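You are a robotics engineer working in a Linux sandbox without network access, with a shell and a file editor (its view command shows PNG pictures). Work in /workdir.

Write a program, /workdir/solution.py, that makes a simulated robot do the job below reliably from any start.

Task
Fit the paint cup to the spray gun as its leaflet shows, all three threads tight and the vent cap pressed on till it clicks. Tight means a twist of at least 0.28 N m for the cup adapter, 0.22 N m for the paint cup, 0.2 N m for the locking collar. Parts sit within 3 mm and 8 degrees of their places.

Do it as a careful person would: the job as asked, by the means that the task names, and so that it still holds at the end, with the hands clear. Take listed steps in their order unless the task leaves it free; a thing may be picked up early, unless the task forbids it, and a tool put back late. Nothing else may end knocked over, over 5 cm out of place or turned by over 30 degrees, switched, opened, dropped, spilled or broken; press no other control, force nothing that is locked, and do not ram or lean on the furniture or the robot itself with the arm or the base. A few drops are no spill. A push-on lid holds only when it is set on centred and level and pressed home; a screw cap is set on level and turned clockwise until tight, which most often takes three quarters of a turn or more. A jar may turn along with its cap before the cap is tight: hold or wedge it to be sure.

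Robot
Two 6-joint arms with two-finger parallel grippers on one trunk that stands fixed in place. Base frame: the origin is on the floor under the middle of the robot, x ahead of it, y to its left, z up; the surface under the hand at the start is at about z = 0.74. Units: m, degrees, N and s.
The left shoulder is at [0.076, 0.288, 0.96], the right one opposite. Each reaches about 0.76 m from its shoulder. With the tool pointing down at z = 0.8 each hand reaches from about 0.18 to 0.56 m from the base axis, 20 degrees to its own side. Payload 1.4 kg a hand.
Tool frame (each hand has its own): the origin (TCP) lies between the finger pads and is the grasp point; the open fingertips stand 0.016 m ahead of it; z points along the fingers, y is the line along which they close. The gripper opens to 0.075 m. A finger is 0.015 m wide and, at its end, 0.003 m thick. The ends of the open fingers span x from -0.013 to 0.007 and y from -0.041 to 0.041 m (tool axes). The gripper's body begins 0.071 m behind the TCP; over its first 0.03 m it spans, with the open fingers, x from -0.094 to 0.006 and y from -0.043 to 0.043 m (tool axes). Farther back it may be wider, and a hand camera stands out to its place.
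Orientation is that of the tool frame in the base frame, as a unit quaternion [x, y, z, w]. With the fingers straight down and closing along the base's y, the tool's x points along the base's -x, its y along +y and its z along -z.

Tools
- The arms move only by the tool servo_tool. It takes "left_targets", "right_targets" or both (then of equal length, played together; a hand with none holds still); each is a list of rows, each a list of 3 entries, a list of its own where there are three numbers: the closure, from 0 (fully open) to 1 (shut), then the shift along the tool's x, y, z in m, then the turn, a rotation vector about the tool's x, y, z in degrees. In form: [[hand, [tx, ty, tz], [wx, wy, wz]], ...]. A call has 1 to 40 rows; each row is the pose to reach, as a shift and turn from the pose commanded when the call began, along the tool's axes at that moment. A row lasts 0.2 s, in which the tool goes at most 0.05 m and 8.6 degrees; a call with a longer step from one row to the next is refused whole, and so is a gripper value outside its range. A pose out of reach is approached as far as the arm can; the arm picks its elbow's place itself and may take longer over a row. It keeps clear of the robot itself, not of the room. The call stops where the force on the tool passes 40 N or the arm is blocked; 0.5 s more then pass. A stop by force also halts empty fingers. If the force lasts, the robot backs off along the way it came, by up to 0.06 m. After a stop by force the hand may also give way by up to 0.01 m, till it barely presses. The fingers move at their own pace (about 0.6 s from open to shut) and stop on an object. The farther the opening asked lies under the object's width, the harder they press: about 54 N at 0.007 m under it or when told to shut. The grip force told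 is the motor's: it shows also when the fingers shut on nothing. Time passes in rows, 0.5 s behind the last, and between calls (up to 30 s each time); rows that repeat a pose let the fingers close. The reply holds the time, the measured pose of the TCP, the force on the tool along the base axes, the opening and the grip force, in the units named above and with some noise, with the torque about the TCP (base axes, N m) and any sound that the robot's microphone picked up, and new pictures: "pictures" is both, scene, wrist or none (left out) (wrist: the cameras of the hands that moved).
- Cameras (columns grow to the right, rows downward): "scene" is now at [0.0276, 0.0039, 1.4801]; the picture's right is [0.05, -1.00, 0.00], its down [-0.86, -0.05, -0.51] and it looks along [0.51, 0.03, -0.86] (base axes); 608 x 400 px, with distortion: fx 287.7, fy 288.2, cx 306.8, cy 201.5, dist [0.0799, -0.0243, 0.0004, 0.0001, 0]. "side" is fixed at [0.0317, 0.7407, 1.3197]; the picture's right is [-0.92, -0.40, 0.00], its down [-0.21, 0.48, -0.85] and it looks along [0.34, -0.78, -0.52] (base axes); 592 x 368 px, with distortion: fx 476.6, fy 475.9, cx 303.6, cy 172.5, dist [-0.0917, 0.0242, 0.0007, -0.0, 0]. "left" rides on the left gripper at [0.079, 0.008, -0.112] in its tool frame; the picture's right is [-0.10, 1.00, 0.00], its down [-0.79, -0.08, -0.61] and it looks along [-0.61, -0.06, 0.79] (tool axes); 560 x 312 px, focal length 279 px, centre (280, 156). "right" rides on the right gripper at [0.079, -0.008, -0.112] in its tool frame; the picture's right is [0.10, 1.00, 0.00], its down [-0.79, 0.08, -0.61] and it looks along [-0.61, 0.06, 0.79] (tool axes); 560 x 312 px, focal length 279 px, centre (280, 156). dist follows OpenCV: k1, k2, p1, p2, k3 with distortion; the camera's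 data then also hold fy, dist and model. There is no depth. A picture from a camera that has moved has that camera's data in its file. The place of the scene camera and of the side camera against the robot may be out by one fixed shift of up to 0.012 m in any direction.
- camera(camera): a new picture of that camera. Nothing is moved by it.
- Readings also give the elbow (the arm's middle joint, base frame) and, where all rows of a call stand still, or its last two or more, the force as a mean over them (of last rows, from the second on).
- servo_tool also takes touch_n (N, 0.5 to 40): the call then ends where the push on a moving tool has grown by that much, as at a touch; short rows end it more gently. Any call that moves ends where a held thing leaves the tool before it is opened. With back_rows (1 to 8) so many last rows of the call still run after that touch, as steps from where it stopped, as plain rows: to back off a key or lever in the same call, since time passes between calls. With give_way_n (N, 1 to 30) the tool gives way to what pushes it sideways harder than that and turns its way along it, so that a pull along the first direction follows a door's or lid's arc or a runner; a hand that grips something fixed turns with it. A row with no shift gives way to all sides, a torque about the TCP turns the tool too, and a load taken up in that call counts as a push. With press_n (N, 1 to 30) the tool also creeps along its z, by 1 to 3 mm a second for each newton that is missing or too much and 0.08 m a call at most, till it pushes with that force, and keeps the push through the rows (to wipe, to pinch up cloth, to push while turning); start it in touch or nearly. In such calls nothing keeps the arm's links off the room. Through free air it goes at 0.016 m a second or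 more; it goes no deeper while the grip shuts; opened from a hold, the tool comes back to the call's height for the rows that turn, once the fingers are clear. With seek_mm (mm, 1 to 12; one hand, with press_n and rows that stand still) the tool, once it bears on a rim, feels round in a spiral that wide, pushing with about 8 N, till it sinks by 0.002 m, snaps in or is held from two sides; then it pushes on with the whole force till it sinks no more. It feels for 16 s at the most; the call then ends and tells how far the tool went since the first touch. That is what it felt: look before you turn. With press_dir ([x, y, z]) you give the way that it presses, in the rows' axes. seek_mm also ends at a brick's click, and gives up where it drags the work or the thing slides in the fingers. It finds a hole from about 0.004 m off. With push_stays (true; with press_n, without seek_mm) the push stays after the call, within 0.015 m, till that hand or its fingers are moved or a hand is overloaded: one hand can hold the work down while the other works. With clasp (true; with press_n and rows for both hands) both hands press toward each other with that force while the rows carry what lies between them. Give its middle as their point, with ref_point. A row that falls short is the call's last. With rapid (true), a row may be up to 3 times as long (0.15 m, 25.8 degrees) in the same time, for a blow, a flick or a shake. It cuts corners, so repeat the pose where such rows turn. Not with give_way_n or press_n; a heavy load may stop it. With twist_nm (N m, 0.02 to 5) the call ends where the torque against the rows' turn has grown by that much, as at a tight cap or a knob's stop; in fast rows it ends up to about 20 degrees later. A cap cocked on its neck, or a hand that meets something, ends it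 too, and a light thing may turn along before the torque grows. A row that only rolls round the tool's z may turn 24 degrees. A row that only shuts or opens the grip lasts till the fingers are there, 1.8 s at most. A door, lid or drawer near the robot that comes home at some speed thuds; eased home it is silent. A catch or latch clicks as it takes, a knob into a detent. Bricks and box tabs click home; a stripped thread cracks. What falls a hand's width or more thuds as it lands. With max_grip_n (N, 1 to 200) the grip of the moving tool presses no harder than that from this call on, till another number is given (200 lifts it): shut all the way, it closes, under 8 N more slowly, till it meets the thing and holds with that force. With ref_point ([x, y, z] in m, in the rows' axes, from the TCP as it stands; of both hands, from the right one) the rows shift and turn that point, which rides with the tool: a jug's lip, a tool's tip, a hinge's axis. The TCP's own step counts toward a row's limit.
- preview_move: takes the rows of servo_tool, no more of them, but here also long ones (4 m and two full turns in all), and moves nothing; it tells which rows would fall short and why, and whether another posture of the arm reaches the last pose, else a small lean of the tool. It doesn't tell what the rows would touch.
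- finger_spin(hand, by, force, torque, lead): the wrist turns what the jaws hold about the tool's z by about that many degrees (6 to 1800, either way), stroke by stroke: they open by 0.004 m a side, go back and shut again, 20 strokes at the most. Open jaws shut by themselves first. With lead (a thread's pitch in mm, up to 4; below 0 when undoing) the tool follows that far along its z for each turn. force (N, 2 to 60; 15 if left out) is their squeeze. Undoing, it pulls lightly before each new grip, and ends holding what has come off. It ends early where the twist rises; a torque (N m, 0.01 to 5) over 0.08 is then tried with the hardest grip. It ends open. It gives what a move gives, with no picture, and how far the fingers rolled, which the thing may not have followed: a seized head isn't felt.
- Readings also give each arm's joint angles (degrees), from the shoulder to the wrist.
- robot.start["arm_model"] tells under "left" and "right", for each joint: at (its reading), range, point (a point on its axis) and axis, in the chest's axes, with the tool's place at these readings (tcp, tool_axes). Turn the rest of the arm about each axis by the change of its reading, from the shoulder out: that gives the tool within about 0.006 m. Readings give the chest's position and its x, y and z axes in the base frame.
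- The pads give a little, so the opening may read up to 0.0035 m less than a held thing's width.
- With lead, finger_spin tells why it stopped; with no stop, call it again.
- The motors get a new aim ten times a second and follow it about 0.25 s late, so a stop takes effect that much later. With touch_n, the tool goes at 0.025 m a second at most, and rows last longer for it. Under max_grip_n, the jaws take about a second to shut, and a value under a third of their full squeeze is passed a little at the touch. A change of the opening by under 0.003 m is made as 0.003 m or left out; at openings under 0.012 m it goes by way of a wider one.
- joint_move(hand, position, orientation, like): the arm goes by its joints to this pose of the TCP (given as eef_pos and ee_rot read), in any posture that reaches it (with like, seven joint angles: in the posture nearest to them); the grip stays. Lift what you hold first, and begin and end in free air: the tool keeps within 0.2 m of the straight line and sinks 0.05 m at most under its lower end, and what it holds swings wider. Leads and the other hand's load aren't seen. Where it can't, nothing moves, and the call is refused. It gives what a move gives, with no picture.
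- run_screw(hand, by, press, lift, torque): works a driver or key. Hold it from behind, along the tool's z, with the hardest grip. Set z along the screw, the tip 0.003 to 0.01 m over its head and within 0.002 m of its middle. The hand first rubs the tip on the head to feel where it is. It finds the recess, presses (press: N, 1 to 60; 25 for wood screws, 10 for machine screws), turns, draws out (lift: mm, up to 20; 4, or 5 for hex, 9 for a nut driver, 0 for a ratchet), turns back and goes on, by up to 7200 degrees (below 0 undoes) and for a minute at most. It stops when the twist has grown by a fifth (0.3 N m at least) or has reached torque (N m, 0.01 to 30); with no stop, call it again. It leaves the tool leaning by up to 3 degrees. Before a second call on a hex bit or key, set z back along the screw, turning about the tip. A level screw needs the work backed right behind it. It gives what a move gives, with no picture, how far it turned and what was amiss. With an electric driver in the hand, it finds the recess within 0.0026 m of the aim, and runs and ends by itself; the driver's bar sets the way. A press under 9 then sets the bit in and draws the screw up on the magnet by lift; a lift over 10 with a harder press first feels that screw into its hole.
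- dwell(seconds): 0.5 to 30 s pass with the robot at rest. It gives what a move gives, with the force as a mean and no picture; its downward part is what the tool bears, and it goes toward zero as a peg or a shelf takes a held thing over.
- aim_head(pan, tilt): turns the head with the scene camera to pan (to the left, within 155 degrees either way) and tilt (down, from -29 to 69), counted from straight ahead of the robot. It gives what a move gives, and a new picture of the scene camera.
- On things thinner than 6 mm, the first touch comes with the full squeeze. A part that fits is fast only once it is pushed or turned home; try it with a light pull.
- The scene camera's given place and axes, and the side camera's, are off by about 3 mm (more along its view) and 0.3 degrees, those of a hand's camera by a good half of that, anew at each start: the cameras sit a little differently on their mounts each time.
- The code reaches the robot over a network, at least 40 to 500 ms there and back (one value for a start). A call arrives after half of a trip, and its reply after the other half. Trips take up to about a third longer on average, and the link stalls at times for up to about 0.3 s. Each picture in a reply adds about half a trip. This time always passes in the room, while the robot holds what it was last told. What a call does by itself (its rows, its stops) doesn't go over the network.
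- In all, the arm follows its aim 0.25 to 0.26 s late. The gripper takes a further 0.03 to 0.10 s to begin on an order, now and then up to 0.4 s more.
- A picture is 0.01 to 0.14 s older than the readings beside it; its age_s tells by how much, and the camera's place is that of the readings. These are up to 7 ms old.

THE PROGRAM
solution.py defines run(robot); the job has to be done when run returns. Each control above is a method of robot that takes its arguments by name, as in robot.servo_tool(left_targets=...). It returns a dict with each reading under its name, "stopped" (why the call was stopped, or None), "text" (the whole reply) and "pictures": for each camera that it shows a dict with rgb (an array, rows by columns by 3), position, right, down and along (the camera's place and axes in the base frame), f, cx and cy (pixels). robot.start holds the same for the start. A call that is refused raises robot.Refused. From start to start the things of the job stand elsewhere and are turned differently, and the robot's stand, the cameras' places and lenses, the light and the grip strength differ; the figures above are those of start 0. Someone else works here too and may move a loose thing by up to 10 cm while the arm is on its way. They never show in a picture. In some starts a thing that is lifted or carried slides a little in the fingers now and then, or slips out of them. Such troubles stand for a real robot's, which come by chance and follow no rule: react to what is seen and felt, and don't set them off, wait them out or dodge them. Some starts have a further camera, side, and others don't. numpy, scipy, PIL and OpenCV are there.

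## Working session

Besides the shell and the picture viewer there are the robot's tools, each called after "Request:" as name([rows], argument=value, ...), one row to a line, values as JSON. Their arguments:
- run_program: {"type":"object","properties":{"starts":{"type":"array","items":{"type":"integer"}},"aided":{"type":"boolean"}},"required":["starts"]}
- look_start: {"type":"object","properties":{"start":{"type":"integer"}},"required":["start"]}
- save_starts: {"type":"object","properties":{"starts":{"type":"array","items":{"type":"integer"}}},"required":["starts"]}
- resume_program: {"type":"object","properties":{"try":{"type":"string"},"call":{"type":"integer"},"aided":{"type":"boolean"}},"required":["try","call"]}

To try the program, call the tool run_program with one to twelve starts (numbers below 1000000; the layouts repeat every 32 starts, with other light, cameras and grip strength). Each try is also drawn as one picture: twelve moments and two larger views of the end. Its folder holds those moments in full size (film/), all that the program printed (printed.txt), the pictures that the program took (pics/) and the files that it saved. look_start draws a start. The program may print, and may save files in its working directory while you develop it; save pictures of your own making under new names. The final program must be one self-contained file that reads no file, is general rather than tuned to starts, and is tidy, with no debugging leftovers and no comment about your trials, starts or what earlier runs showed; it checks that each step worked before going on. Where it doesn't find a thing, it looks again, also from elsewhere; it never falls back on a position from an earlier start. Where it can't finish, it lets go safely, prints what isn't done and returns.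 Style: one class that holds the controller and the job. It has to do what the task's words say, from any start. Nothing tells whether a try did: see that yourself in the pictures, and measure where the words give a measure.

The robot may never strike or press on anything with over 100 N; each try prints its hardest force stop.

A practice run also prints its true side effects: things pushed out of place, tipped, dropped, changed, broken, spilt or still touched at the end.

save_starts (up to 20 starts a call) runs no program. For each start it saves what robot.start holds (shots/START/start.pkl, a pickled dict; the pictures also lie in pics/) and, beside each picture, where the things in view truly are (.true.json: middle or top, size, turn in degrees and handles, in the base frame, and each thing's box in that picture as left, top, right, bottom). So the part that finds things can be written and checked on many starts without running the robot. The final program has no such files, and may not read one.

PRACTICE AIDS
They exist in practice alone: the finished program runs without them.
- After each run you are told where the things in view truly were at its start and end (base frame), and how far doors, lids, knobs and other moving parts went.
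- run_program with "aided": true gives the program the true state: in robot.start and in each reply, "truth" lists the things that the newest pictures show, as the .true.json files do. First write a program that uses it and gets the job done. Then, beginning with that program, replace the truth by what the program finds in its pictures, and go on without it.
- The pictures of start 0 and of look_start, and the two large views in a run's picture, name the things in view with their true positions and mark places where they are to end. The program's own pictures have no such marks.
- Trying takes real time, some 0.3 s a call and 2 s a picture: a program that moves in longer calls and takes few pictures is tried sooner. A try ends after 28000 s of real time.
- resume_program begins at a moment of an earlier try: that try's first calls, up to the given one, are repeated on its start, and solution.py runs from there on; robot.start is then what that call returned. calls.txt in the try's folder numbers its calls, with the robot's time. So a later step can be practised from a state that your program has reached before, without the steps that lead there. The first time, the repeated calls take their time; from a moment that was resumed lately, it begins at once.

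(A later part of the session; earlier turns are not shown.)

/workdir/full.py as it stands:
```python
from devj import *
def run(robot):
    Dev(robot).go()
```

```bash
cd /workdir && wc -l geo.py vis.py slf.py parts.py det.py job.py full.py && sed -n 1,420p job.py
```

```text
   175 geo.py
   346 vis.py
   113 slf.py
    69 parts.py
   199 det.py
  1100 job.py
     3 full.py
  2005 total
from det import *

# ---------------------------------------------------------------- the job
CAMERA_PLACE = np.array([0.079, 0.0, -0.112])
PUSHING_TIP, HOOK = np.array([0.004, 0.0, 0.016]), np.array([-0.003, 0.0, 0.009])
SLIM, AMPLE, PATIENCE = 0.8, 1.6, 4200
CARRY_GRIP, SPIN_GRIP, FIRM_GRIP, FULL_GRIP = 25, 14, 35, 200
PICK_PLAY, RELEASE_PLAY, TIGHT_PLAY = 0.02, 0.012, 0.009
STIFFNESS = np.array([80.0, 80, 80, 10, 10, 10])
BEARINGS = np.arange(0, 360, 10.0)
TOO_FAR = "beyond the arm's reach"
SURVEY = [(0.30, 0.38, 0.90, -10, 0, 0), (0.40, 0.33, 0.92, -60, 15, 15), (0.40, 0.22, 0.96, 5, 25, -15),
          (0.40, 0.10, 0.97, -45, 25, -10), (0.33, 0.0, 0.97, 20, 20, 0), (0.24, 0.08, 0.95, -10, 0, 20),
          (0.24, 0.2, 0.89, -50, 5, -15), (0.29, 0.25, 0.87, 15, -5, 10)]
PLAINEST_FIRST = ["locking collar", "cup lid", "paint strainer", "sealing ring", "vent cap", "cup adapter",
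                  "plug filter", "cup liner", "paint cup"]


def readings(reply, hand):
    """An arm's joint angles, TCP and tool axes as a reply tells them."""
    return (np.radians(reply[hand + "_joint angles"])[JOINTS], np.array(reply[hand + "_eef_pos"]),
            Rotation.from_quat(reply[hand + "_ee_rot"]).as_matrix())


def carried(thing, place, axes):
    """A body given in tool axes, in the base frame."""
    return body(thing.shape, place + axes @ thing.origin, axes @ thing.axis)


def in_tool(thing, place, axes):
    return body(thing.shape, (thing.origin - place) @ axes, thing.axis @ axes)


def poses_round(thing, bearing, pitch, level):
    """Tool poses that pinch a body at a level, from bearings round its axis."""
    axes = np.column_stack([*across(thing.axis), thing.axis]) @ pointing(bearing, pitch)
    return pinch_place(thing, axes, level), axes


def pinch_place(thing, axes, level):
    return thing.origin + np.multiply.outer(level, thing.axis) - axes @ PINCH


def shortfall(value, enough):
    return np.maximum(1 - value / enough, 0)


class Setback(Exception):
    """A step went wrong and has to be taken up again."""


class NoWay(Setback):
    """No way was found to make a move."""


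class SprayGunJob:
    """Drives both arms through the leaflet's steps, checking each one in the hand cameras."""

    def __init__(self, robot):
        self.robot, self.reply = robot, robot.start
        self.errors = {hand: np.zeros(len(ERROR_SPREAD)) for hand in SIDE}
        self.aim = {hand: self.read_pose(hand) for hand in SIDE}
        self.closure = dict.fromkeys(SIDE, 0.0)
        self.held = dict.fromkeys(SIDE)
        self.loose, self.stack, self.blocks = {}, [], []
        self.table, self.board, self.clicked = TABLE_HEIGHT, None, False
        self.last_grip, self.shunned = None, []
        self.random = np.random.default_rng(0)

    # ------------------------------------------------------------ readings and pictures

    def ask(self, control, **arguments):
        try:
            return getattr(self.robot, control)(**arguments)
        except self.robot.Refused as refusal:
            raise NoWay(f"the robot refused a move ({refusal})") from None

    def call(self, control, **arguments):
        self.reply = self.ask(control, **arguments)
        self.clicked |= bool(re.search("heard:.*(snap|click)", self.reply["text"]))
        return self.reply

    def read_pose(self, hand):
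        return readings(self.reply, hand)[1:]

    def width(self, hand):
        return self.reply[hand + "_grip_width"]

    def pose(self, hand, reply=None):
        q, place, axes = readings(reply or self.reply, hand)
        return corrected(SIDE[hand], q, self.errors[hand], place, axes)

    def joints(self, hand):
        return self.solve(hand, *self.pose(hand))

    def in_hand(self, hand):
        return carried(self.held[hand].thing, *self.pose(hand))

    def look(self, hand):
        """A picture from a hand's camera, taken again where the arm had not yet come to rest."""
        for _ in range(4):
            before = self.read_pose(hand)[0]
            reply = self.call("servo_tool", pictures="wrist", **self.rows(hand, [self.aim[hand]]))
            if np.linalg.norm(self.read_pose(hand)[0] - before) < 0.0025:
                break
        return self.view(hand, reply)

    def view(self, hand, reply):
        picture = reply["pictures"][hand]
        axes = Rotation.from_matrix(np.c_[picture["right"], picture["down"], picture["along"]]).as_matrix()
        view = Record(camera=hand, q=readings(reply, hand)[0], read_eye=np.array(picture["position"]), read_axes=axes,
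                      focal=picture["f"], centre=np.array([picture["cx"], picture["cy"]]) - 0.5, slack=0.0007,
                      rgb=picture["rgb"], image=cv2.GaussianBlur(picture["rgb"].astype(np.float32), (0, 0), 0.6),
                      hands=[(*self.pose(one, reply), reply[one + "_grip_width"]) for one in SIDE],
                      blocks=self.blocks, maps={})
        place_camera(view, self.errors[hand])
        return view

    # ------------------------------------------------------------ where the arms can be

    def solve(self, hand, place, axes):
        return inverse(SIDE[hand], place - arm_shift(SIDE[hand], self.errors[hand]), axes)

    def slack(self, hand, q):
        """How far (degrees) the joints are from their ends, from a stretched elbow and from a wrist's flip."""
        read = q - self.errors[hand][:6]
        ends = np.degrees(np.minimum(read - JOINT_LOW, JOINT_HIGH - read)) - [0, 0, 0, 1.5, 20, 0]
        return np.minimum(ends.min(-1), np.degrees(q[..., 2]) - 24)

    def obstacles(self, but=None):
        return [thing for name, thing in self.loose.items() if name != but] + self.stack

    def room_distance(self, points, things):
        """Distance of points from the table, the fixed things and these bodies."""
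        shape, points = points.shape[:-1], points.reshape(-1, 3)
        nearest = points[:, 2] - self.table
        for block in self.blocks:
            nearest = np.minimum(nearest, box_distance(block, points))
        for thing in things:
            offset = points - middle(thing)
            near = np.einsum("ni,ni->n", offset, offset) < (thing.shape.reach + 0.08) ** 2
            nearest[near] = np.minimum(nearest[near], distance(thing, points[near]))
        return nearest.reshape(shape)

    def balls(self, hand, q, width):
        return arm_balls(SIDE[hand], q, width) + arm_shift(SIDE[hand], self.errors[hand])

    def body_clearance(self, hand, q, width, other=True):
        """Room left between an arm and the robot's trunk, its own upper arm and the other arm."""
        balls, joints = arm_balls(SIDE[hand], q - self.errors[hand][:6], width), forward(SIDE[hand], q)[2]
        trunk = np.linalg.norm(np.maximum(balls[..., ::2] - [0.166, 0.89], 0), axis=-1)
        shoulder, elbow = joints[..., None, 1, :], joints[..., None, 2, :]
        own = np.minimum(segment_distance(arm_base(SIDE[hand]) - 0.1 * UP, arm_base(SIDE[hand]), balls) - 0.065,
                         segment_distance(shoulder, elbow, balls) - 0.05)
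        own[..., len(HAND_BALLS):] = 1
        nearest = (np.minimum(trunk, own) - BALL_RADII).min(-1)
        if other:
            far = arm_balls(SIDE[OTHER[hand]], readings(self.reply, OTHER[hand])[0], self.width(OTHER[hand]))
            some = np.r_[0:len(HAND_BALLS) - 8:4, len(HAND_BALLS) - 8:len(BALL_RADII)]
            radii = BALL_RADII[some] + 0.025 * (some < some[-1])
            gaps = np.linalg.norm(balls[..., some, None, :] - far[some], axis=-1) - radii
            nearest = np.minimum(nearest, (gaps.min(-1) - radii).min(-1))
        return nearest

    def clearance(self, hand, q, width):
        """Room left round an arm, and round what it carries, at these joint angles (any batch)."""
        nearest = (self.room_distance(self.balls(hand, q, width), self.obstacles()) - BALL_RADII).min(-1)
        if self.held[hand]:
            place, axes = forward(SIDE[hand], q)[:2]
            place = place + arm_shift(SIDE[hand], self.errors[hand])
            points = place[..., None, :] + rim_points(self.held[hand].thing) @ np.swapaxes(axes, -1, -2)
            nearest = np.minimum(nearest, self.room_distance(points, self.obstacles()).min(-1))
        return np.minimum(nearest, self.body_clearance(hand, q, width) + 0.01)

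    # ------------------------------------------------------------ moving

    def to_read(self, hand, q):
        """The pose that the readings show when the joints truly stand at q."""
        read = q - joint_errors(SIDE[hand], q, self.errors[hand])
        return forward(SIDE[hand], q - joint_errors(SIDE[hand], read, self.errors[hand]))[:2]

    def rows(self, hand, poses):
        (place, axes), turn, rows = self.aim[hand], np.zeros(3), []
        for p, a in poses:
            short = log(axes.T @ a)
            turn = min(short, short - 2 * np.pi * unit(short), key=lambda way: np.linalg.norm(way - turn))
            rows.append([self.closure[hand], ((p - place) @ axes).tolist(), np.degrees(turn).tolist()])
        return {hand + "_targets": rows}

    def play(self, hand, poses, **options):
        """Send poses, as the readings tell them, as rows; returns why the call stopped, or None."""
        for start in range(0, len(poses), 40):
            batch = poses[start:start + 40]
            reply = self.call("servo_tool", **self.rows(hand, batch), **options)
            stopped = reply["stopped"] or ("out of reach" if "short by" in reply["text"] else None)
            self.aim[hand] = self.read_pose(hand) if stopped else batch[-1]
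            if f"({OTHER[hand]} hand)" in (stopped or ""):
                self.aim[OTHER[hand]] = self.read_pose(OTHER[hand])
            self.check_holds()
            if stopped:
                if self.held[hand] and not self.held[OTHER[hand]] and "other arm" in reply["text"]:
                    self.park(OTHER[hand])
                return stopped
        return None

    def check_holds(self):
        for hand, held in self.held.items():
            if held and self.width(hand) < 2 * held.radius - 0.006:
                self.loose[held.name] = posed(held.thing.shape, self.pose(hand)[0], UP, self.board)
                self.held[hand] = None
                raise Setback(f"the {held.name} slipped out of the fingers")

    def slide(self, hand, shift, turn=np.zeros(3), pivot=None, step=0.02, rest=0, **options):
        """Move the tool from its present aim by a shift and a turn about a pivot, in the true base frame,
        as far as the arm reaches; returns why it stopped short, or None."""
        place, axes = self.pose(hand)
        pivot = place if pivot is None else pivot
        sweep = np.linalg.norm(shift) + np.linalg.norm(np.cross(turn, place - pivot))
        count = int(max(1, np.ceil(sweep / step), np.ceil(np.degrees(np.linalg.norm(turn)) / 8)))
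        turns = rot(np.outer(np.arange(count + 1) / count, turn))
        places = pivot + np.outer(np.arange(count + 1) / count, shift) + turns @ (place - pivot)
        path = self.solve(hand, places, turns @ axes)
        slack = np.minimum.accumulate(self.slack(hand, path))
        (p0, a0), *reads = [self.to_read(hand, q) for q in path[slack > min(-5, slack[0] - 1)]]
        aim_place, aim_axes = self.aim[hand]
        poses = [(aim_place + p - p0, a @ a0.T @ aim_axes) for p, a in reads]
        return self.play(hand, poses + poses[-1:] * rest, **options) or (TOO_FAR if len(poses) < count else None)

    def slide_to(self, hand, place, axes, **options):
        here, now = self.pose(hand)
        return self.slide(hand, place - here, log(axes @ now.T), **options)

    def settle(self, hand, place, axes, within=0.001):
        """Correct the aim until the tool is at a pose; where it bears on something instead, ease off again."""
        lead, twist = self.aim[hand][0] - self.read_pose(hand)[0], self.aim[hand][1] @ self.read_pose(hand)[1].T
        for tries, leeway in enumerate((0, 0, 0.0005, 0.0015, 0.002, 0.0025, 0.003)):
            here, now = self.pose(hand)
            eased = self.read_pose(hand)[0] + lead, twist @ self.read_pose(hand)[1]
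            back = eased[0] - self.aim[hand][0]
            if np.linalg.norm(back) > 0.008 and self.reply[hand + "_ft_force"] @ unit(back) > 3.5:
                self.play(hand, self.lead_in(hand, eased) + [eased])
                return
            shift, turn = np.linalg.norm([place - here, log(axes @ now.T)], axis=1)
            if shift < within + leeway and turn < 0.02 + 10 * leeway:
                return
            self.slide_to(hand, place, axes, rest=1 + tries)

    def approach(self, hand, place, axes):
        """Cover the last stretch to a pose, slowly at the end."""
        self.slide_to(hand, place + 0.15 * (self.pose(hand)[0] - place), axes, step=0.012, rest=1)
        self.settle(hand, place, axes)
        if np.linalg.norm(self.pose(hand)[0] - place) > 0.005:
            raise Setback(f"the {hand} hand did not get to its place")

    def route(self, hand, goal, width):
        """The shortest smooth joint path found that keeps clear of everything, or None."""
        start, t = inverse(SIDE[hand], *self.aim[hand]), np.sin(np.linspace(0, np.pi / 2, 61)[:, None]) ** 2
        start = start + joint_errors(SIDE[hand], start, self.errors[hand]) if start[2] else self.joints(hand)
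        ends = self.clearance(hand, np.array([start, goal]), width)
        line, lift = start + t * (goal - start), np.radians([0, -25, 0, 0, 0, 0])
        for spread in (0, 0.3, 0.6, 1.0, 1.0, 1.5, 1.5, 2.0, 2.0):
            bends = spread * (lift * self.random.random((40 if spread else 1, 2, 1, 1)) + self.random.normal(
                0, np.radians([20, 15, 25, 20, 12, 12]), (40 if spread else 1, 2, 1, 6)))
            paths = line + 3 * t * (1 - t) * ((1 - t) * bends[:, 0] + t * bends[:, 1])
            paths = paths[self.slack(hand, paths).min(1) > min(2, self.slack(hand, line[[0, -1]]).min() - 0.1)]
            lengths = np.linalg.norm(np.diff(paths, axis=1) * [3, 3, 2, 1, 1, 0.7], axis=2).sum(1)
            for path in paths[np.argsort(lengths)]:
                gone = np.r_[0, ([1, 0.04] @ tool_steps(SIDE[hand], path)).cumsum()]
                needed = np.minimum(ends[0] + 0.15 * gone, ends[1] + 0.15 * (gone[-1] - gone)).clip(max=0.022) - 0.002
                if all((self.clearance(hand, path[::every], width) > needed[::every]).all() for every in (4, 1)):
                    return path
        return None

    def travel(self, hand, place, axes):
        """Go to a pose through free air."""
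        width = self.width(hand) if self.held[hand] else OPEN * (1 - self.closure[hand])
        for _ in range(3):
            path = self.route(hand, self.solve(hand, place, axes), width)
            if path is None:
                break
            poses = self.paced(hand, path, self.clearance(hand, path[1:], width))
            preview = self.ask("preview_move", **self.rows(hand, poses[::-1][::len(poses) // 40 + 1][::-1]))
            short = re.search(r"short: row ([\d ]+)", preview["text"])
            if short and int(short[1].split()[-1]) > 2:
                continue
            if re.search("force|outside", self.play(hand, poses) or ""):
                raise Setback(f"the {hand} arm met something on its way")
            if np.linalg.norm(self.pose(hand)[0] - place) > 0.008:
                self.call("dwell", seconds=2)
            here, now = self.pose(hand)
            if np.linalg.norm(here - place) < 0.014 and np.linalg.norm(log(axes @ now.T)) < 0.1:
                return
            self.aim[hand] = self.read_pose(hand)
        raise NoWay(f"the {hand} arm found no clear way")

    def paced(self, hand, path, room):
        """A joint path as poses a row apart, with a soft start and end, and slower where there is little room."""
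        shifts, turns = tool_steps(SIDE[hand], path)
        rows = np.maximum.reduce([shifts / np.clip(room, 0.015, 0.04), turns / 0.125,
                                  np.abs(np.diff(path[:, :3], axis=0)).max(1) / 0.09])
        done = np.r_[0, rows.cumsum()]
        steps = np.arange(1, int(done[-1]) + 5)
        marks = np.minimum(1, np.minimum(steps / 3, steps[::-1] / 5)).cumsum()
        poses = [self.to_read(hand, np.array([np.interp(mark, done, joint) for joint in path.T]))
                 for mark in marks * done[-1] / marks[-1]]
        return self.lead_in(hand, poses[0]) + poses

    def lead_in(self, hand, pose):
        """Rows from the present aim toward a pose, where that is more than one row away."""
        place, axes = self.aim[hand]
        shift, turn = pose[0] - place, log(pose[1] @ axes.T)
        count = int(max(np.linalg.norm(shift) / 0.04, np.linalg.norm(turn) / 0.125)) + 1
        return [(place + shift * i / count, rot(turn * i / count) @ axes) for i in range(1, count)]

    def lean_on(self, hand, place, axes, forces, point):
        """Stay at a true tool pose while pushing with one force after another at a point given in tool axes."""
        q = self.solve(hand, place, axes)
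        tcp, _, joints, hinges = forward(SIDE[hand], q)
        levers = np.cross(hinges, tcp + axes @ point - joints)
        poses = [self.to_read(hand, q + levers @ force / STIFFNESS) for force in forces]
        return self.play(hand, self.lead_in(hand, poses[0]) + poses)

    def relax(self, hand):
        """Stop pushing, by aiming at where the tool is."""
        self.play(hand, self.lead_in(hand, self.read_pose(hand)) + [self.read_pose(hand)])

    def set_opening(self, hand, width, force=None):
        self.closure[hand] = float(np.clip(1 - width / OPEN, 0, 1))
        self.play(hand, [self.aim[hand]], **({"max_grip_n": force} if force else {}))

    def let_go(self, hand, radius):
        """Open the fingers just clear of a part, which then counts as loose where it is."""
        self.relax(hand)
        if self.held[hand]:
            self.loose[self.held[hand].name], self.held[hand] = self.in_hand(hand), None
        self.set_opening(hand, 2 * radius + RELEASE_PLAY)

    def way_out(self, hand, place, axes, width):
        """The shift, upward or back along the fingers, that takes a hand most safely from a pose to free air."""
        inward, lengths = unit((arm_base(SIDE[hand]) - place) * [1, 1, 0]), 0.0075 * np.arange(1, 11)[:, None]
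        shifts = lengths[..., None] * unit(np.array([UP, UP - axes[:, 2], -axes[:, 2], UP + 0.4 * inward]))
        q = self.solve(hand, place + shifts, np.broadcast_to(axes, (10, 4, 3, 3)))
        room = self.clearance(hand, q, width)
        merit = (np.minimum.accumulate(room).clip(max=0.004) + 0.1 * room.clip(max=0.018) - [0, 1e-5, 2e-5, 3e-4]
                 - 0.005 * np.abs(lengths - 0.03) - (np.minimum.accumulate(self.slack(hand, q)) < 1))
        return shifts.reshape(-1, 3)[merit.argmax()]

    def withdraw(self, hand):
        return self.slide(hand, self.way_out(hand, *self.pose(hand), self.width(hand)), step=0.012)

    def park(self, hand):
        place = np.array([0.29, 0.33 * SIDE[hand], 0.98])
        if np.linalg.norm(self.pose(hand)[0] - place) > 0.025:
            self.closure[hand] = self.closure[hand] if self.held[hand] else SLIM
            self.travel(hand, place, pointing(0, 10))

    # ------------------------------------------------------------ looking

    def face(self, hand, target, span, elevation, earlier):
        """Turn a camera on a point from about this far and this high (degrees), across the earlier views."""
        yaw, tilt, away, sideways, ahead = combinations(np.arange(-120, 121, 12), np.arange(0, 81, 10),
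                                                        span * np.array([1, 1.25, 1.6]), [-0.4, 0, 0.4], [0.35, 0.5])
        axes = pointing(yaw, tilt)
        rays = np.einsum("nij,nj->ni", axes, unit(np.c_[-ahead, sideways, np.ones(len(yaw))]))
        places = target - away[:, None] * rays - axes @ CAMERA_PLACE
        q = self.solve(hand, places, axes)
        cost = (np.abs(np.degrees(np.arcsin(-rays[:, 2])) - elevation) / 20 + 2 * away / span + np.abs(sideways)
                + 0.25 * np.linalg.norm(q - self.joints(hand), axis=1) - ahead + 4 * shortfall(q[:, 2], 0.95))
        usable = (self.slack(hand, q) > 6) & (places[:, 2] > self.table + 0.09)
        for view in earlier:
            cost += 3 * (unit(rays * [1, 1, 0]) @ unit((target - view.eye) * [1, 1, 0])) ** 2
            usable &= rays @ unit(target - view.eye) < np.cos(np.radians(22))
        order = np.argsort(cost)[usable[np.argsort(cost)]]
        far = self.balls(OTHER[hand], self.joints(OTHER[hand]), self.width(OTHER[hand]))
        between = [thing for thing in self.obstacles() if np.linalg.norm((middle(thing) - target)[:2]) > 0.02]
        self.closure[hand] = 0.0
        for start in range(0, len(order), 40):
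            batch = order[start:start + 40]
            sight = target - np.linspace(0.04, away[batch], 16, axis=1)[..., None] * rays[batch, None]
            behind = np.linalg.norm(sight[:, 1:, None] - far, axis=-1) - BALL_RADII
            good = ((self.clearance(hand, q[batch], OPEN) > 0.02) & (behind.min((1, 2)) > 0.012)
                    & (self.room_distance(sight, between).min(1) > 0.008))
            for i in batch[good][:3]:
                with suppress(NoWay):
                    return self.travel(hand, places[i], axes[i])
        raise NoWay(f"the {hand} hand found nowhere to look from")

    def look_round(self, hands, target, span, elevation, count=2):
        """Up to so many views of a point from different sides; a second hand takes those that the first cannot."""
        views = []
        for hand in hands:
            with suppress(NoWay):
                if len(views) < count and not self.held[OTHER[hand]]:
                    self.park(OTHER[hand])
                while len(views) < count:
                    self.face(hand, target, span, elevation, views)
                    views.append(self.look(hand))
        return views

    def look_down_on(self, target, span, count=2):
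        return self.look_round(sorted(SIDE, key=lambda hand: -SIDE[hand] * target[1]), target, span, 48, count)

    def survey(self):
        """Look at the table from all round, work out what the readings are out by, and find the gun."""
        shots = []
        for hand in SIDE:
            self.park(hand)
        for shift in ((0, 0, 0), (0.03, -0.02, 0.04), (-0.03, 0.02, 0.07)):
            for hand, side in SIDE.items():
                for x, y, z, yaw, tilt, roll in SURVEY:
                    with suppress(NoWay):
                        self.travel(hand, np.add([x, y * side, z], shift), pointing(yaw * side, tilt, roll * side))
                        shots.append((self.look(hand), self.reply))
                self.park(hand)
            self.errors, points = calibrate([view for view, _ in shots])
            views = [self.view(view.camera, reply) for view, reply in shots]
            inlet, support = find_inlet(views)
            self.note("inlet", inlet, support, len(points))
            if len(points) > 150 and support > 0.25:
                self.map_room(inlet, find_heading(views, inlet), points)
```

```bash
cd /workdir && sed -n 420,760p job.py
```

```text
                self.map_room(inlet, find_heading(views, inlet), points)
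                return views
        raise Setback("the spray gun was not found")

    def map_room(self, inlet, heading, points):
        """Put in the board, the leaflet, the robot's trunk, the gun in its stand and a fence at each side."""
        axes, foot = about(2, heading), inlet.origin - INLET_OVER_BOARD * UP
        self.stack, self.table = [inlet, body(SPIGOT, inlet.origin, inlet.axis)], foot[2] - BOARD_THICKNESS
        self.board = box((*BOARD_LOW, -0.05), (*BOARD_HIGH, 0), foot, axes)
        self.blocks += [self.board, find_leaflet(points, foot), box((-0.4, -0.4, 0), (0.145, 0.4, 0.882)),
                        *(box(low, high, foot, axes) for low, high in np.array(GUN_BOXES + FENCES) / 1000)]

    # ------------------------------------------------------------ finding the parts

    def spot(self, name, views, near=None):
        """Note a part's best pose in these views, anywhere or near a place; returns how sure that is."""
        shape, others = PARTS[name].shape, self.obstacles(but=name)
        spots = likely_spots(shape, views, self.blocks, others)
        if near is not None:
            spots = [near] + [spot for spot in spots if np.linalg.norm(spot - near) < 0.06][:4]
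        thing, before = find_part(shape, spots, views, self.board, others), self.loose.pop(name, None)
        self.note("spot", name, thing, views, near is not None)
        if thing is None or thing.score < POSSIBLE:
            return 0.0
        head = before.axis if before else unit(thing.origin - self.board.centre)
        if shape.two_way and thing.axis @ (UP + 0.5 * head) < 0:
            thing.origin, thing.axis = thing.origin + shape.high * thing.axis, -thing.axis
        self.loose[name] = thing
        return thing.score

    def locate(self, name):
        """Measure a loose part from close by, and return the views; where it isn't found, search ever wider."""
        inlet, wide = self.stack[0].origin, []
        last = [np.r_[middle(self.loose[name])[:2], self.table + 0.02]] if name in self.loose else []
        sweep = [inlet + (x, y, -0.09) for y in (0.3, 0.1, -0.1, -0.3) for x in (-0.1, 0.1)]
        for targets, span, count in ((last, 0.28, 3), (sweep, 0.3, 1), (sweep, 0.22, 2), ([], 0, 0)):
            if name in self.loose:
                place = middle(self.loose[name])
                close = self.look_down_on(place, 0.19)
                if self.spot(name, close, place) > LIKELY:
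                    return close
                wide += close
            for target in targets:
                wide += self.look_down_on(target, span, count)
            if targets:
                self.spot(name, wide)
        raise Setback(f"the {name} was not found")

    def gone(self, views):
        """The loose parts that these views should show, and don't."""
        names = []
        for name, thing in self.loose.items():
            near, copy = best_views(thing, views, 2), body(thing.shape, thing.origin, thing.axis)
            edges = [seen_outline(thing, view, self.obstacles(but=name)) for view in near]
            near = [view for view, edge in zip(near, edges) if len(edge.points) > max(30, 0.7 * edge.whole)]
            if near and search([copy], near, 0.008, self.obstacles(but=name)) < POSSIBLE:
                names.append(name)
        return names

    def take_stock(self, views):
        unsure = [name for name in PLAINEST_FIRST if self.spot(name, views) < SURE]
        for name in unsure:
            with suppress(Setback):
                self.locate(name)

    # ------------------------------------------------------------ planning grips

    def seat(self, name, rise=0.0):
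        """Where a part belongs on the gun, or so far over that."""
        inlet = self.stack[0]
        return body(PARTS[name].shape, inlet.origin + (PARTS[name].seat + rise) * inlet.axis, inlet.axis)

    def obstacles_at(self, name):
        """What will stand on the gun and on the table when it is a part's turn."""
        names, turn = list(PARTS), list(PARTS).index(name)
        return [*self.stack[:2], *map(self.seat, names[:turn]),
                *(self.loose[later] for later in names[turn + 1:] if later in self.loose)]

    def grounded(self, thing):
        """A body, let down or raised onto the ground where it seems to be nearly on that."""
        gap = height_over_ground(thing, self.board)
        return body(thing.shape, thing.origin - gap * (-0.009 < gap < 0.012) * UP, thing.axis)

    def grip_costs(self, grips, thing, play, things, bearings=BEARINGS):
        """How awkward it is to hold a body, by hand, grip and bearing; infinite where the arm cannot."""
        row, bearing = combinations(np.arange(len(grips)), bearings)
        places, axes = poses_round(thing, bearing, grips.pitch[row], grips.level[row])
        lean, costs = np.degrees(np.arcsin(np.abs(axes[:, 2, 1]))), np.full((2, len(row)), np.inf)
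        for cost, hand in zip(costs, SIDE):
            index = np.flatnonzero((axes[:, 2, 2] < 0.1) & (lean < 60))
            q, lifted = (self.solve(hand, places[index] + rise * UP, axes[index]) for rise in (0, 0.03))
            slack = np.minimum(self.slack(hand, q), self.slack(hand, lifted))
            index, q, slack = index[slack > 2], q[slack > 2], slack[slack > 2]
            widths = np.minimum(2 * grips.radius[row[index]] + play, OPEN)
            balls = self.balls(hand, q, widths)
            clear = (balls[..., 2] - BALL_RADII).min(1) > self.table - 0.003
            index, q, slack, balls = index[clear], q[clear], slack[clear], balls[clear]
            gaps = self.room_distance(balls, things) - BALL_RADII
            own = self.body_clearance(hand, q, widths[clear], other=False)
            tips, rest = gaps[:, FINGERTIPS].min(1), gaps[:, ~FINGERTIPS].min(1)
            cramped = (2 * shortfall(rest, 0.015) + 5 * shortfall(rest, 0.005) + 2 * shortfall(tips, 0.002)
                       + 2 * shortfall(own, 0.012))
            strained = (shortfall(slack, 15) + 2 * shortfall(slack, 5) + 8 * shortfall(40, lean[index] + 1)
                        + lean[index] / 30 + 6 * np.maximum(-SIDE[hand] * places[index, 1] - 0.12, 0))
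            cost[index] = np.where((tips > -0.003) & (rest > 0.001) & (own > 0.002), cramped + strained, np.inf)
        return costs.reshape(2, len(grips), len(bearings))

    def seating_costs(self, name, grips):
        """How awkward it is to hold a part on and over its seat, by hand, grip and bearing."""
        kit, costs = PARTS[name], np.full((2, len(grips), len(BEARINGS)), np.inf)
        costs[:, grips.seats] = np.maximum(*(self.grip_costs(grips[grips.seats], self.seat(name, rise), RELEASE_PLAY,
                                                             self.obstacles_at(name)) for rise in (0, kit.entry)))
        return costs

    def resting_places(self, name):
        """Poses in which a part could be set down, standing or lying, on roomy spots of the board in easy reach."""
        shape, points, spots = PARTS[name].shape, table_grid(self.table + BOARD_THICKNESS + 0.005), []
        room = (self.board.half - np.abs((points - self.board.centre) @ self.board.axes))[:, :2].min(1) + 0.015
        for block in self.blocks[1:]:
            room = np.minimum(room, box_distance(block, points))
        for thing in self.obstacles(but=name):
            room = np.minimum(room, np.linalg.norm((points - middle(thing))[:, :2], axis=1) - thing.shape.reach)
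        for side in (1, -1, 1, -1):
            reach = np.linalg.norm((points - arm_base(side))[:, :2], axis=1)
            best = np.argmax(np.minimum(room, shape.reach + 0.05) - 0.15 * np.abs(reach - 0.33))
            if room[best] > shape.reach + 0.012:
                spots.append(points[best])
            room[np.linalg.norm(points - points[best], axis=1) < 0.07] = 0
        return [posed(shape, spot, axis, self.board) for spot in spots for axis in (UP, -UP, *cone(UP, 90, 8))]

    def plan_grip(self, name, onto_gun):
        """How to pick a part up: to fit it if that can be done at once, else as the first of a few moves
        that leave it where and how it can be fitted from."""
        grips, thing, others = PARTS[name].grips, self.grounded(self.loose[name]), self.obstacles(but=name)
        wide, narrow = (self.grip_costs(grips, thing, play, others) for play in (PICK_PLAY, TIGHT_PLAY))
        frames = poses_round(thing, BEARINGS, grips.pitch[:, None], 0.0)[1]
        eyes = pinch_place(thing, frames, grips.level[:, None]) + frames @ CAMERA_PLACE
        blind = np.any([behind_box(eyes.reshape(-1, 3), middle(thing), block) for block in self.blocks[1:]], axis=0)
        picking = np.minimum(wide, narrow + 2.5) + 3 * blind.reshape(eyes.shape[:2])
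        for failed in self.shunned:
            picking[list(SIDE).index(failed.hand)] += 3 * np.exp(3 * (np.einsum("...ij,ij", frames, failed.axes) - 3))
        firmness = 3 * shortfall(grips.contact, 0.014) + 8 * shortfall(grips.contact, 0.005)
        seating = self.seating_costs(name, grips)
        fitting = (seating.min(2) + shortfall(np.isfinite(seating).sum(2), 10) + np.abs(grips.pitch) / 60
                   + 8 * (grips.pitch < 0))
        total, goal = picking.min(2) + firmness + fitting, None
        if not (onto_gun and np.isfinite(total).any()):
            places = self.resting_places(name)
            if not places:
                raise NoWay(f"there is no room to set the {name} down")
            handling = np.array([self.grip_costs(grips, place, PICK_PLAY, self.obstacles_at(name)).min(2)
                                 for place in places])
            leaving = handling + np.array([4 if place.axis[2] > 0.5 else 7 for place in places])[:, None, None]
            onward = fitting
            for _ in range(3):
                through = leaving + (handling + firmness + onward).min((1, 2))[:, None, None]
                onward = np.minimum(fitting, through.min(0))
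            total = picking.min(2) + firmness + through.min(0)
            goal = places[through.reshape(len(places), -1)[:, total.argmin()].argmin()]
        if not np.isfinite(total).any():
            raise NoWay(f"neither hand can get at the {name}")
        arm, row = np.unravel_index(total.argmin(), total.shape)
        best = arm, row, picking[arm, row].argmin()
        self.last_grip = Record(name=name, hand=list(SIDE)[arm], way=grips[row:row + 1], radius=grips.radius[row],
                                axes=frames[best[1:]], goal=goal,
                                play=PICK_PLAY if wide[best] < narrow[best] + 2.5 else TIGHT_PLAY)
        self.note("plan", self.last_grip, total.min(), picking[best])
        return self.last_grip

    def plan_drag(self, name):
        """The hand, the pose that hooks into a part's mouth, and a clear way along the ground to an easy grip."""
        thing, others, plans = self.grounded(self.loose[name]), self.obstacles(but=name), []
        frames = pointing(*combinations(np.arange(-120, 121, 10), np.arange(0, 51, 5), np.arange(-120, 121, 10)))
        places = middle(thing) + (thing.shape.middle - 0.002) * UP - frames @ HOOK
        fits = distance(thing, places[:, None] + hand_balls(0.0) @ np.swapaxes(frames, 1, 2)) - HAND_BALLS[:, 3]
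        frames, places = frames[fits.min(1) > 0.002], places[fits.min(1) > 0.002]
        for shift in 0.09 * np.array(cone(UP, 90, 16) if len(places) and abs(thing.axis[2]) > 0.9 else []):
            way = np.linspace(0, 1, 5)[:, None, None] * shift
            room = self.room_distance(rim_points(thing) + way + 0.008 * UP, others).min(1)
            end = body(thing.shape, thing.origin + shift, thing.axis)
            if room.min() < min(room[0], 0.005) - 0.001 or abs(height_over_ground(end, self.board)) > 0.003:
                continue
            cost = self.grip_costs(PARTS[name].grips, end, PICK_PLAY, others).min()
            for hand in SIDE:
                q = self.solve(hand, places + np.r_[way, [[0.025 * UP]]], np.broadcast_to(frames, (6, *frames.shape)))
                for i in np.flatnonzero(self.slack(hand, q).min(0) > 4):
                    gaps = self.room_distance(self.balls(hand, q[:, i], 0.0), others) - BALL_RADII
                    gap = gaps[:, ~FINGERTIPS].min()
                    if gap > 0.004 and np.isfinite(cost):
                        plans.append(Record(hand=hand, place=places[i], axes=frames[i], shift=shift,
                                            cost=cost - 300 * gap))
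        if not plans:
            raise NoWay(f"neither hand can get at the {name}")
        return min(plans, key=lambda plan: plan.cost)

    def plan_turning(self, name):
        """The grip that turns a part on the gun best, with its first bearing and how far it can go clockwise."""
        grips, bearings = PARTS[name].grips, np.arange(0, 360, 5.0)
        grips = grips[grips.seats & (grips.pitch >= 0) & (grips.pitch <= 70)]
        free = np.isfinite(self.grip_costs(grips, self.seat(name), RELEASE_PLAY, self.obstacles_at(name), bearings))
        arcs = 5.0 * np.cumprod([np.roll(free, steps, axis=2) for steps in range(41)], axis=0)[1:].sum(0)
        awkward = grips.pitch / 20 + 2 * shortfall(grips.contact, 0.016) - grips.level
        merit = 2 * np.log(arcs + 1e-3) - awkward[:, None]
        arm, row, first = np.unravel_index(merit.argmax(), merit.shape)
        return Record(name=name, hand=list(SIDE)[arm], pitch=grips.pitch[row], level=grips.level[row],
                      radius=grips.radius[row], first=bearings[first], arc=arcs[arm, row, first])

    # ------------------------------------------------------------ picking up and setting down

    def sight(self, hand, things, others, views, lean):
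        """Place bodies anew in a hand's own picture, unless they are hidden in that; earlier views help to tell
        how far away they are. Returns whether they are still there."""
        own, before = self.look(hand), middle(things[-1])
        edges = [seen_outline(thing, own, others) for thing in things]
        if sum(len(edge.points) for edge in edges) < 0.2 * sum(edge.whole for edge in edges):
            return True
        score = search(things, [own], 0.01, others)
        own.slack, seen = 0.0002, group(things, 0.004, lean)
        seen.first_pivot = before
        for view in views:
            view.slack = 0.002
        fit([seen], [own, *views], (4, 3, 2, 2, 1.5), others, np.outer([0] + [1] * len(views), before - seen.pivot))
        self.note("sight", score, seen, [own, *views])
        return score > 0.27

    def grasp(self, grip, views):
        """Pinch a loose part."""
        hand, thing, way = grip.hand, self.loose[grip.name], grip.way[0]
        opening = min(OPEN, 2 * grip.radius + grip.play)
        place = pinch_place(self.grounded(thing), grip.axes, way.level)
        self.park(OTHER[hand])
        self.closure[hand] = 1 - opening / OPEN
        self.travel(hand, place + self.way_out(hand, place, grip.axes, opening), grip.axes)
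        planned = thing.axis
        if not self.sight(hand, [thing], self.obstacles(but=grip.name), views, 2):
            raise Setback(f"the {grip.name} is no longer where it was")
        axes = rot(swing(planned, thing.axis)) @ grip.axes
        tips = pinch_place(self.grounded(thing), axes, way.level) + hand_balls(opening) @ axes.T
        sunk = (HAND_BALLS[:, 3] - np.minimum(box_distance(self.board, tips), tips[:, 2] - self.table)).max()
        self.approach(hand, pinch_place(thing, axes, way.level) + np.clip(sunk, 0, 0.003) * UP, axes)
        self.set_opening(hand, 0, CARRY_GRIP)
        self.show(hand, "shut")
        if abs(self.width(hand) - 2 * grip.radius + 0.001) > 0.004:
            self.set_opening(hand, opening)
            raise Setback(f"the fingers missed the {grip.name}")
        grip.thing = in_tool(self.loose.pop(grip.name), *self.pose(hand))
        grip.thing.origin[1], grip.thing.axis = 0, unit(grip.thing.axis * [1, 0, 1])
        self.held[hand] = grip

    def check_grip(self, hand, watching=()):
        """Measure whether the held part has slid or turned, in its own hand's view, which is returned,
        and in any views that watch it."""
        own, (place, axes), others = self.look(hand), self.pose(hand), self.obstacles()

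        def tried(start, drop, degrees):
            thing = body(start.shape, start.origin - drop * UP, start.axis)
            displace([thing], 0, rot(np.radians(degrees) * axes[:, 1]), place + axes @ PINCH)
            thing.score = search([thing], [own], 0.007, others) - 3 * drop - 0.008 * abs(degrees)
            if watching:
                thing.score += best_shift([([thing], view, 1) for view in watching], 0.009, [thing, *others])[1]
            return thing

        thing = self.in_hand(hand)
        for changes in ([(drop, 0) for drop in np.arange(0, 0.6 * thing.shape.high, 0.007)],
                        [(0, degrees) for degrees in range(-32, 33, 8)]):
            thing = max((tried(thing, *change) for change in changes), key=lambda one: one.score)
        self.note("grip", hand, thing, own, watching)
        self.held[hand].thing = in_tool(thing, place, axes)
        return own

    def require_firm_hold(self, hand):
        self.check_grip(hand)
        grip = self.held[hand]
        if abs((PINCH - grip.thing.origin) @ grip.thing.axis - grip.way.level[0]) > 0.012:
            raise Setback(f"the {grip.name} has slid in the fingers")

    def carry(self, hand, goal, costs):
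        """Bring the held part to a pose, with the hand at the cheapest bearing that it can get to."""
        thing, way = self.held[hand].thing, self.held[hand].way[0]
        for i in np.argsort(costs)[:min(6, np.isfinite(costs).sum())]:
            axes = poses_round(goal, BEARINGS[i], way.pitch, way.level)[1]
            axes = rot(swing(axes @ thing.axis, goal.axis)) @ axes
            place = goal.origin - axes @ thing.origin
            if self.slack(hand, self.solve(hand, place, axes)) > 1:
                with suppress(NoWay):
                    return self.travel(hand, place, axes)
        raise NoWay(f"the {self.held[hand].name} cannot be carried there")

    def lower(self, hand, down, height, centre=None):
        """Lower the held part from about this height until it stops following, on a line through a centre."""
        beyond = 0.0
        for _ in range(24):
            before, drop = self.in_hand(hand).origin, float(np.clip(height / 2, 0.003, 0.01))
            aside = np.zeros(3) if centre is None else centre - before - ((centre - before) @ down) * down
            self.slide(hand, drop * down + 0.6 * aside * (np.linalg.norm(aside) > 0.0005), step=0.002)
            sunk = (self.in_hand(hand).origin - before) @ down
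            height, beyond = height - sunk, max(0.0, beyond + drop - sunk)
            self.show(hand, f"sink {beyond * 1000:.1f}")
            if beyond > 0.009 or (beyond > 0.004 and self.reply[hand + "_ft_force"] @ down < -3):
                break

    def set_down(self, hand):
        """Set the held part on the board: where that was planned, or else wherever it is easiest."""
        grip, arm = self.held[hand], list(SIDE).index(hand)
        options = [(self.grip_costs(grip.way, goal, PICK_PLAY, self.obstacles())[arm, 0], goal)
                   for goal in ([grip.goal] if grip.goal else self.resting_places(grip.name))]
        grip.goal = None
        self.park(OTHER[hand])
        for costs, goal in sorted(options, key=lambda one: one[0].min() - 3 * one[1].axis[2]):
            with suppress(NoWay):
                self.carry(hand, body(goal.shape, goal.origin + 0.025 * UP, goal.axis), costs)
                break
        else:
            raise NoWay(f"the {grip.name} cannot be set down")
        own = self.check_grip(hand)
        thing = self.in_hand(hand)
        fit([group([thing], 0.001, 5)], [own], (3, 2, 2, 1.5))
        grip.thing = in_tool(thing, *self.pose(hand))
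        self.slide(hand, goal.origin + 0.015 * UP - thing.origin, swing(thing.axis, goal.axis), thing.origin, 0.005)
        self.lower(hand, -UP, 0.012)
        self.let_go(hand, grip.radius)
        self.withdraw(hand)

    def drag_out(self, name, views):
        """Hook the shut fingers into an open part that no grip gets at, and drag it to where one does."""
        thing, others, plan = self.loose[name], self.obstacles(but=name), self.plan_drag(name)
        self.park(OTHER[plan.hand])
        self.closure[plan.hand] = 1.0
        self.travel(plan.hand, plan.place + 0.025 * UP, plan.axes)
        before = thing.origin
        if not self.sight(plan.hand, [thing], others, views, 2):
            raise Setback(f"the {name} is no longer where it was")
        self.approach(plan.hand, plan.place + thing.origin - before, plan.axes)
        self.slide(plan.hand, plan.shift, step=0.006)
        thing.origin = thing.origin + plan.shift - 0.008 * unit(plan.shift)
        self.slide(plan.hand, -0.006 * unit(plan.shift))
        self.slide(plan.hand, 0.03 * UP, step=0.008)

    def fetch(self, name, onto_gun=True):
        """Find a part and lift it, moving and regripping it first where the hand could not fit it as it lies."""
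        for _ in range(5):
```

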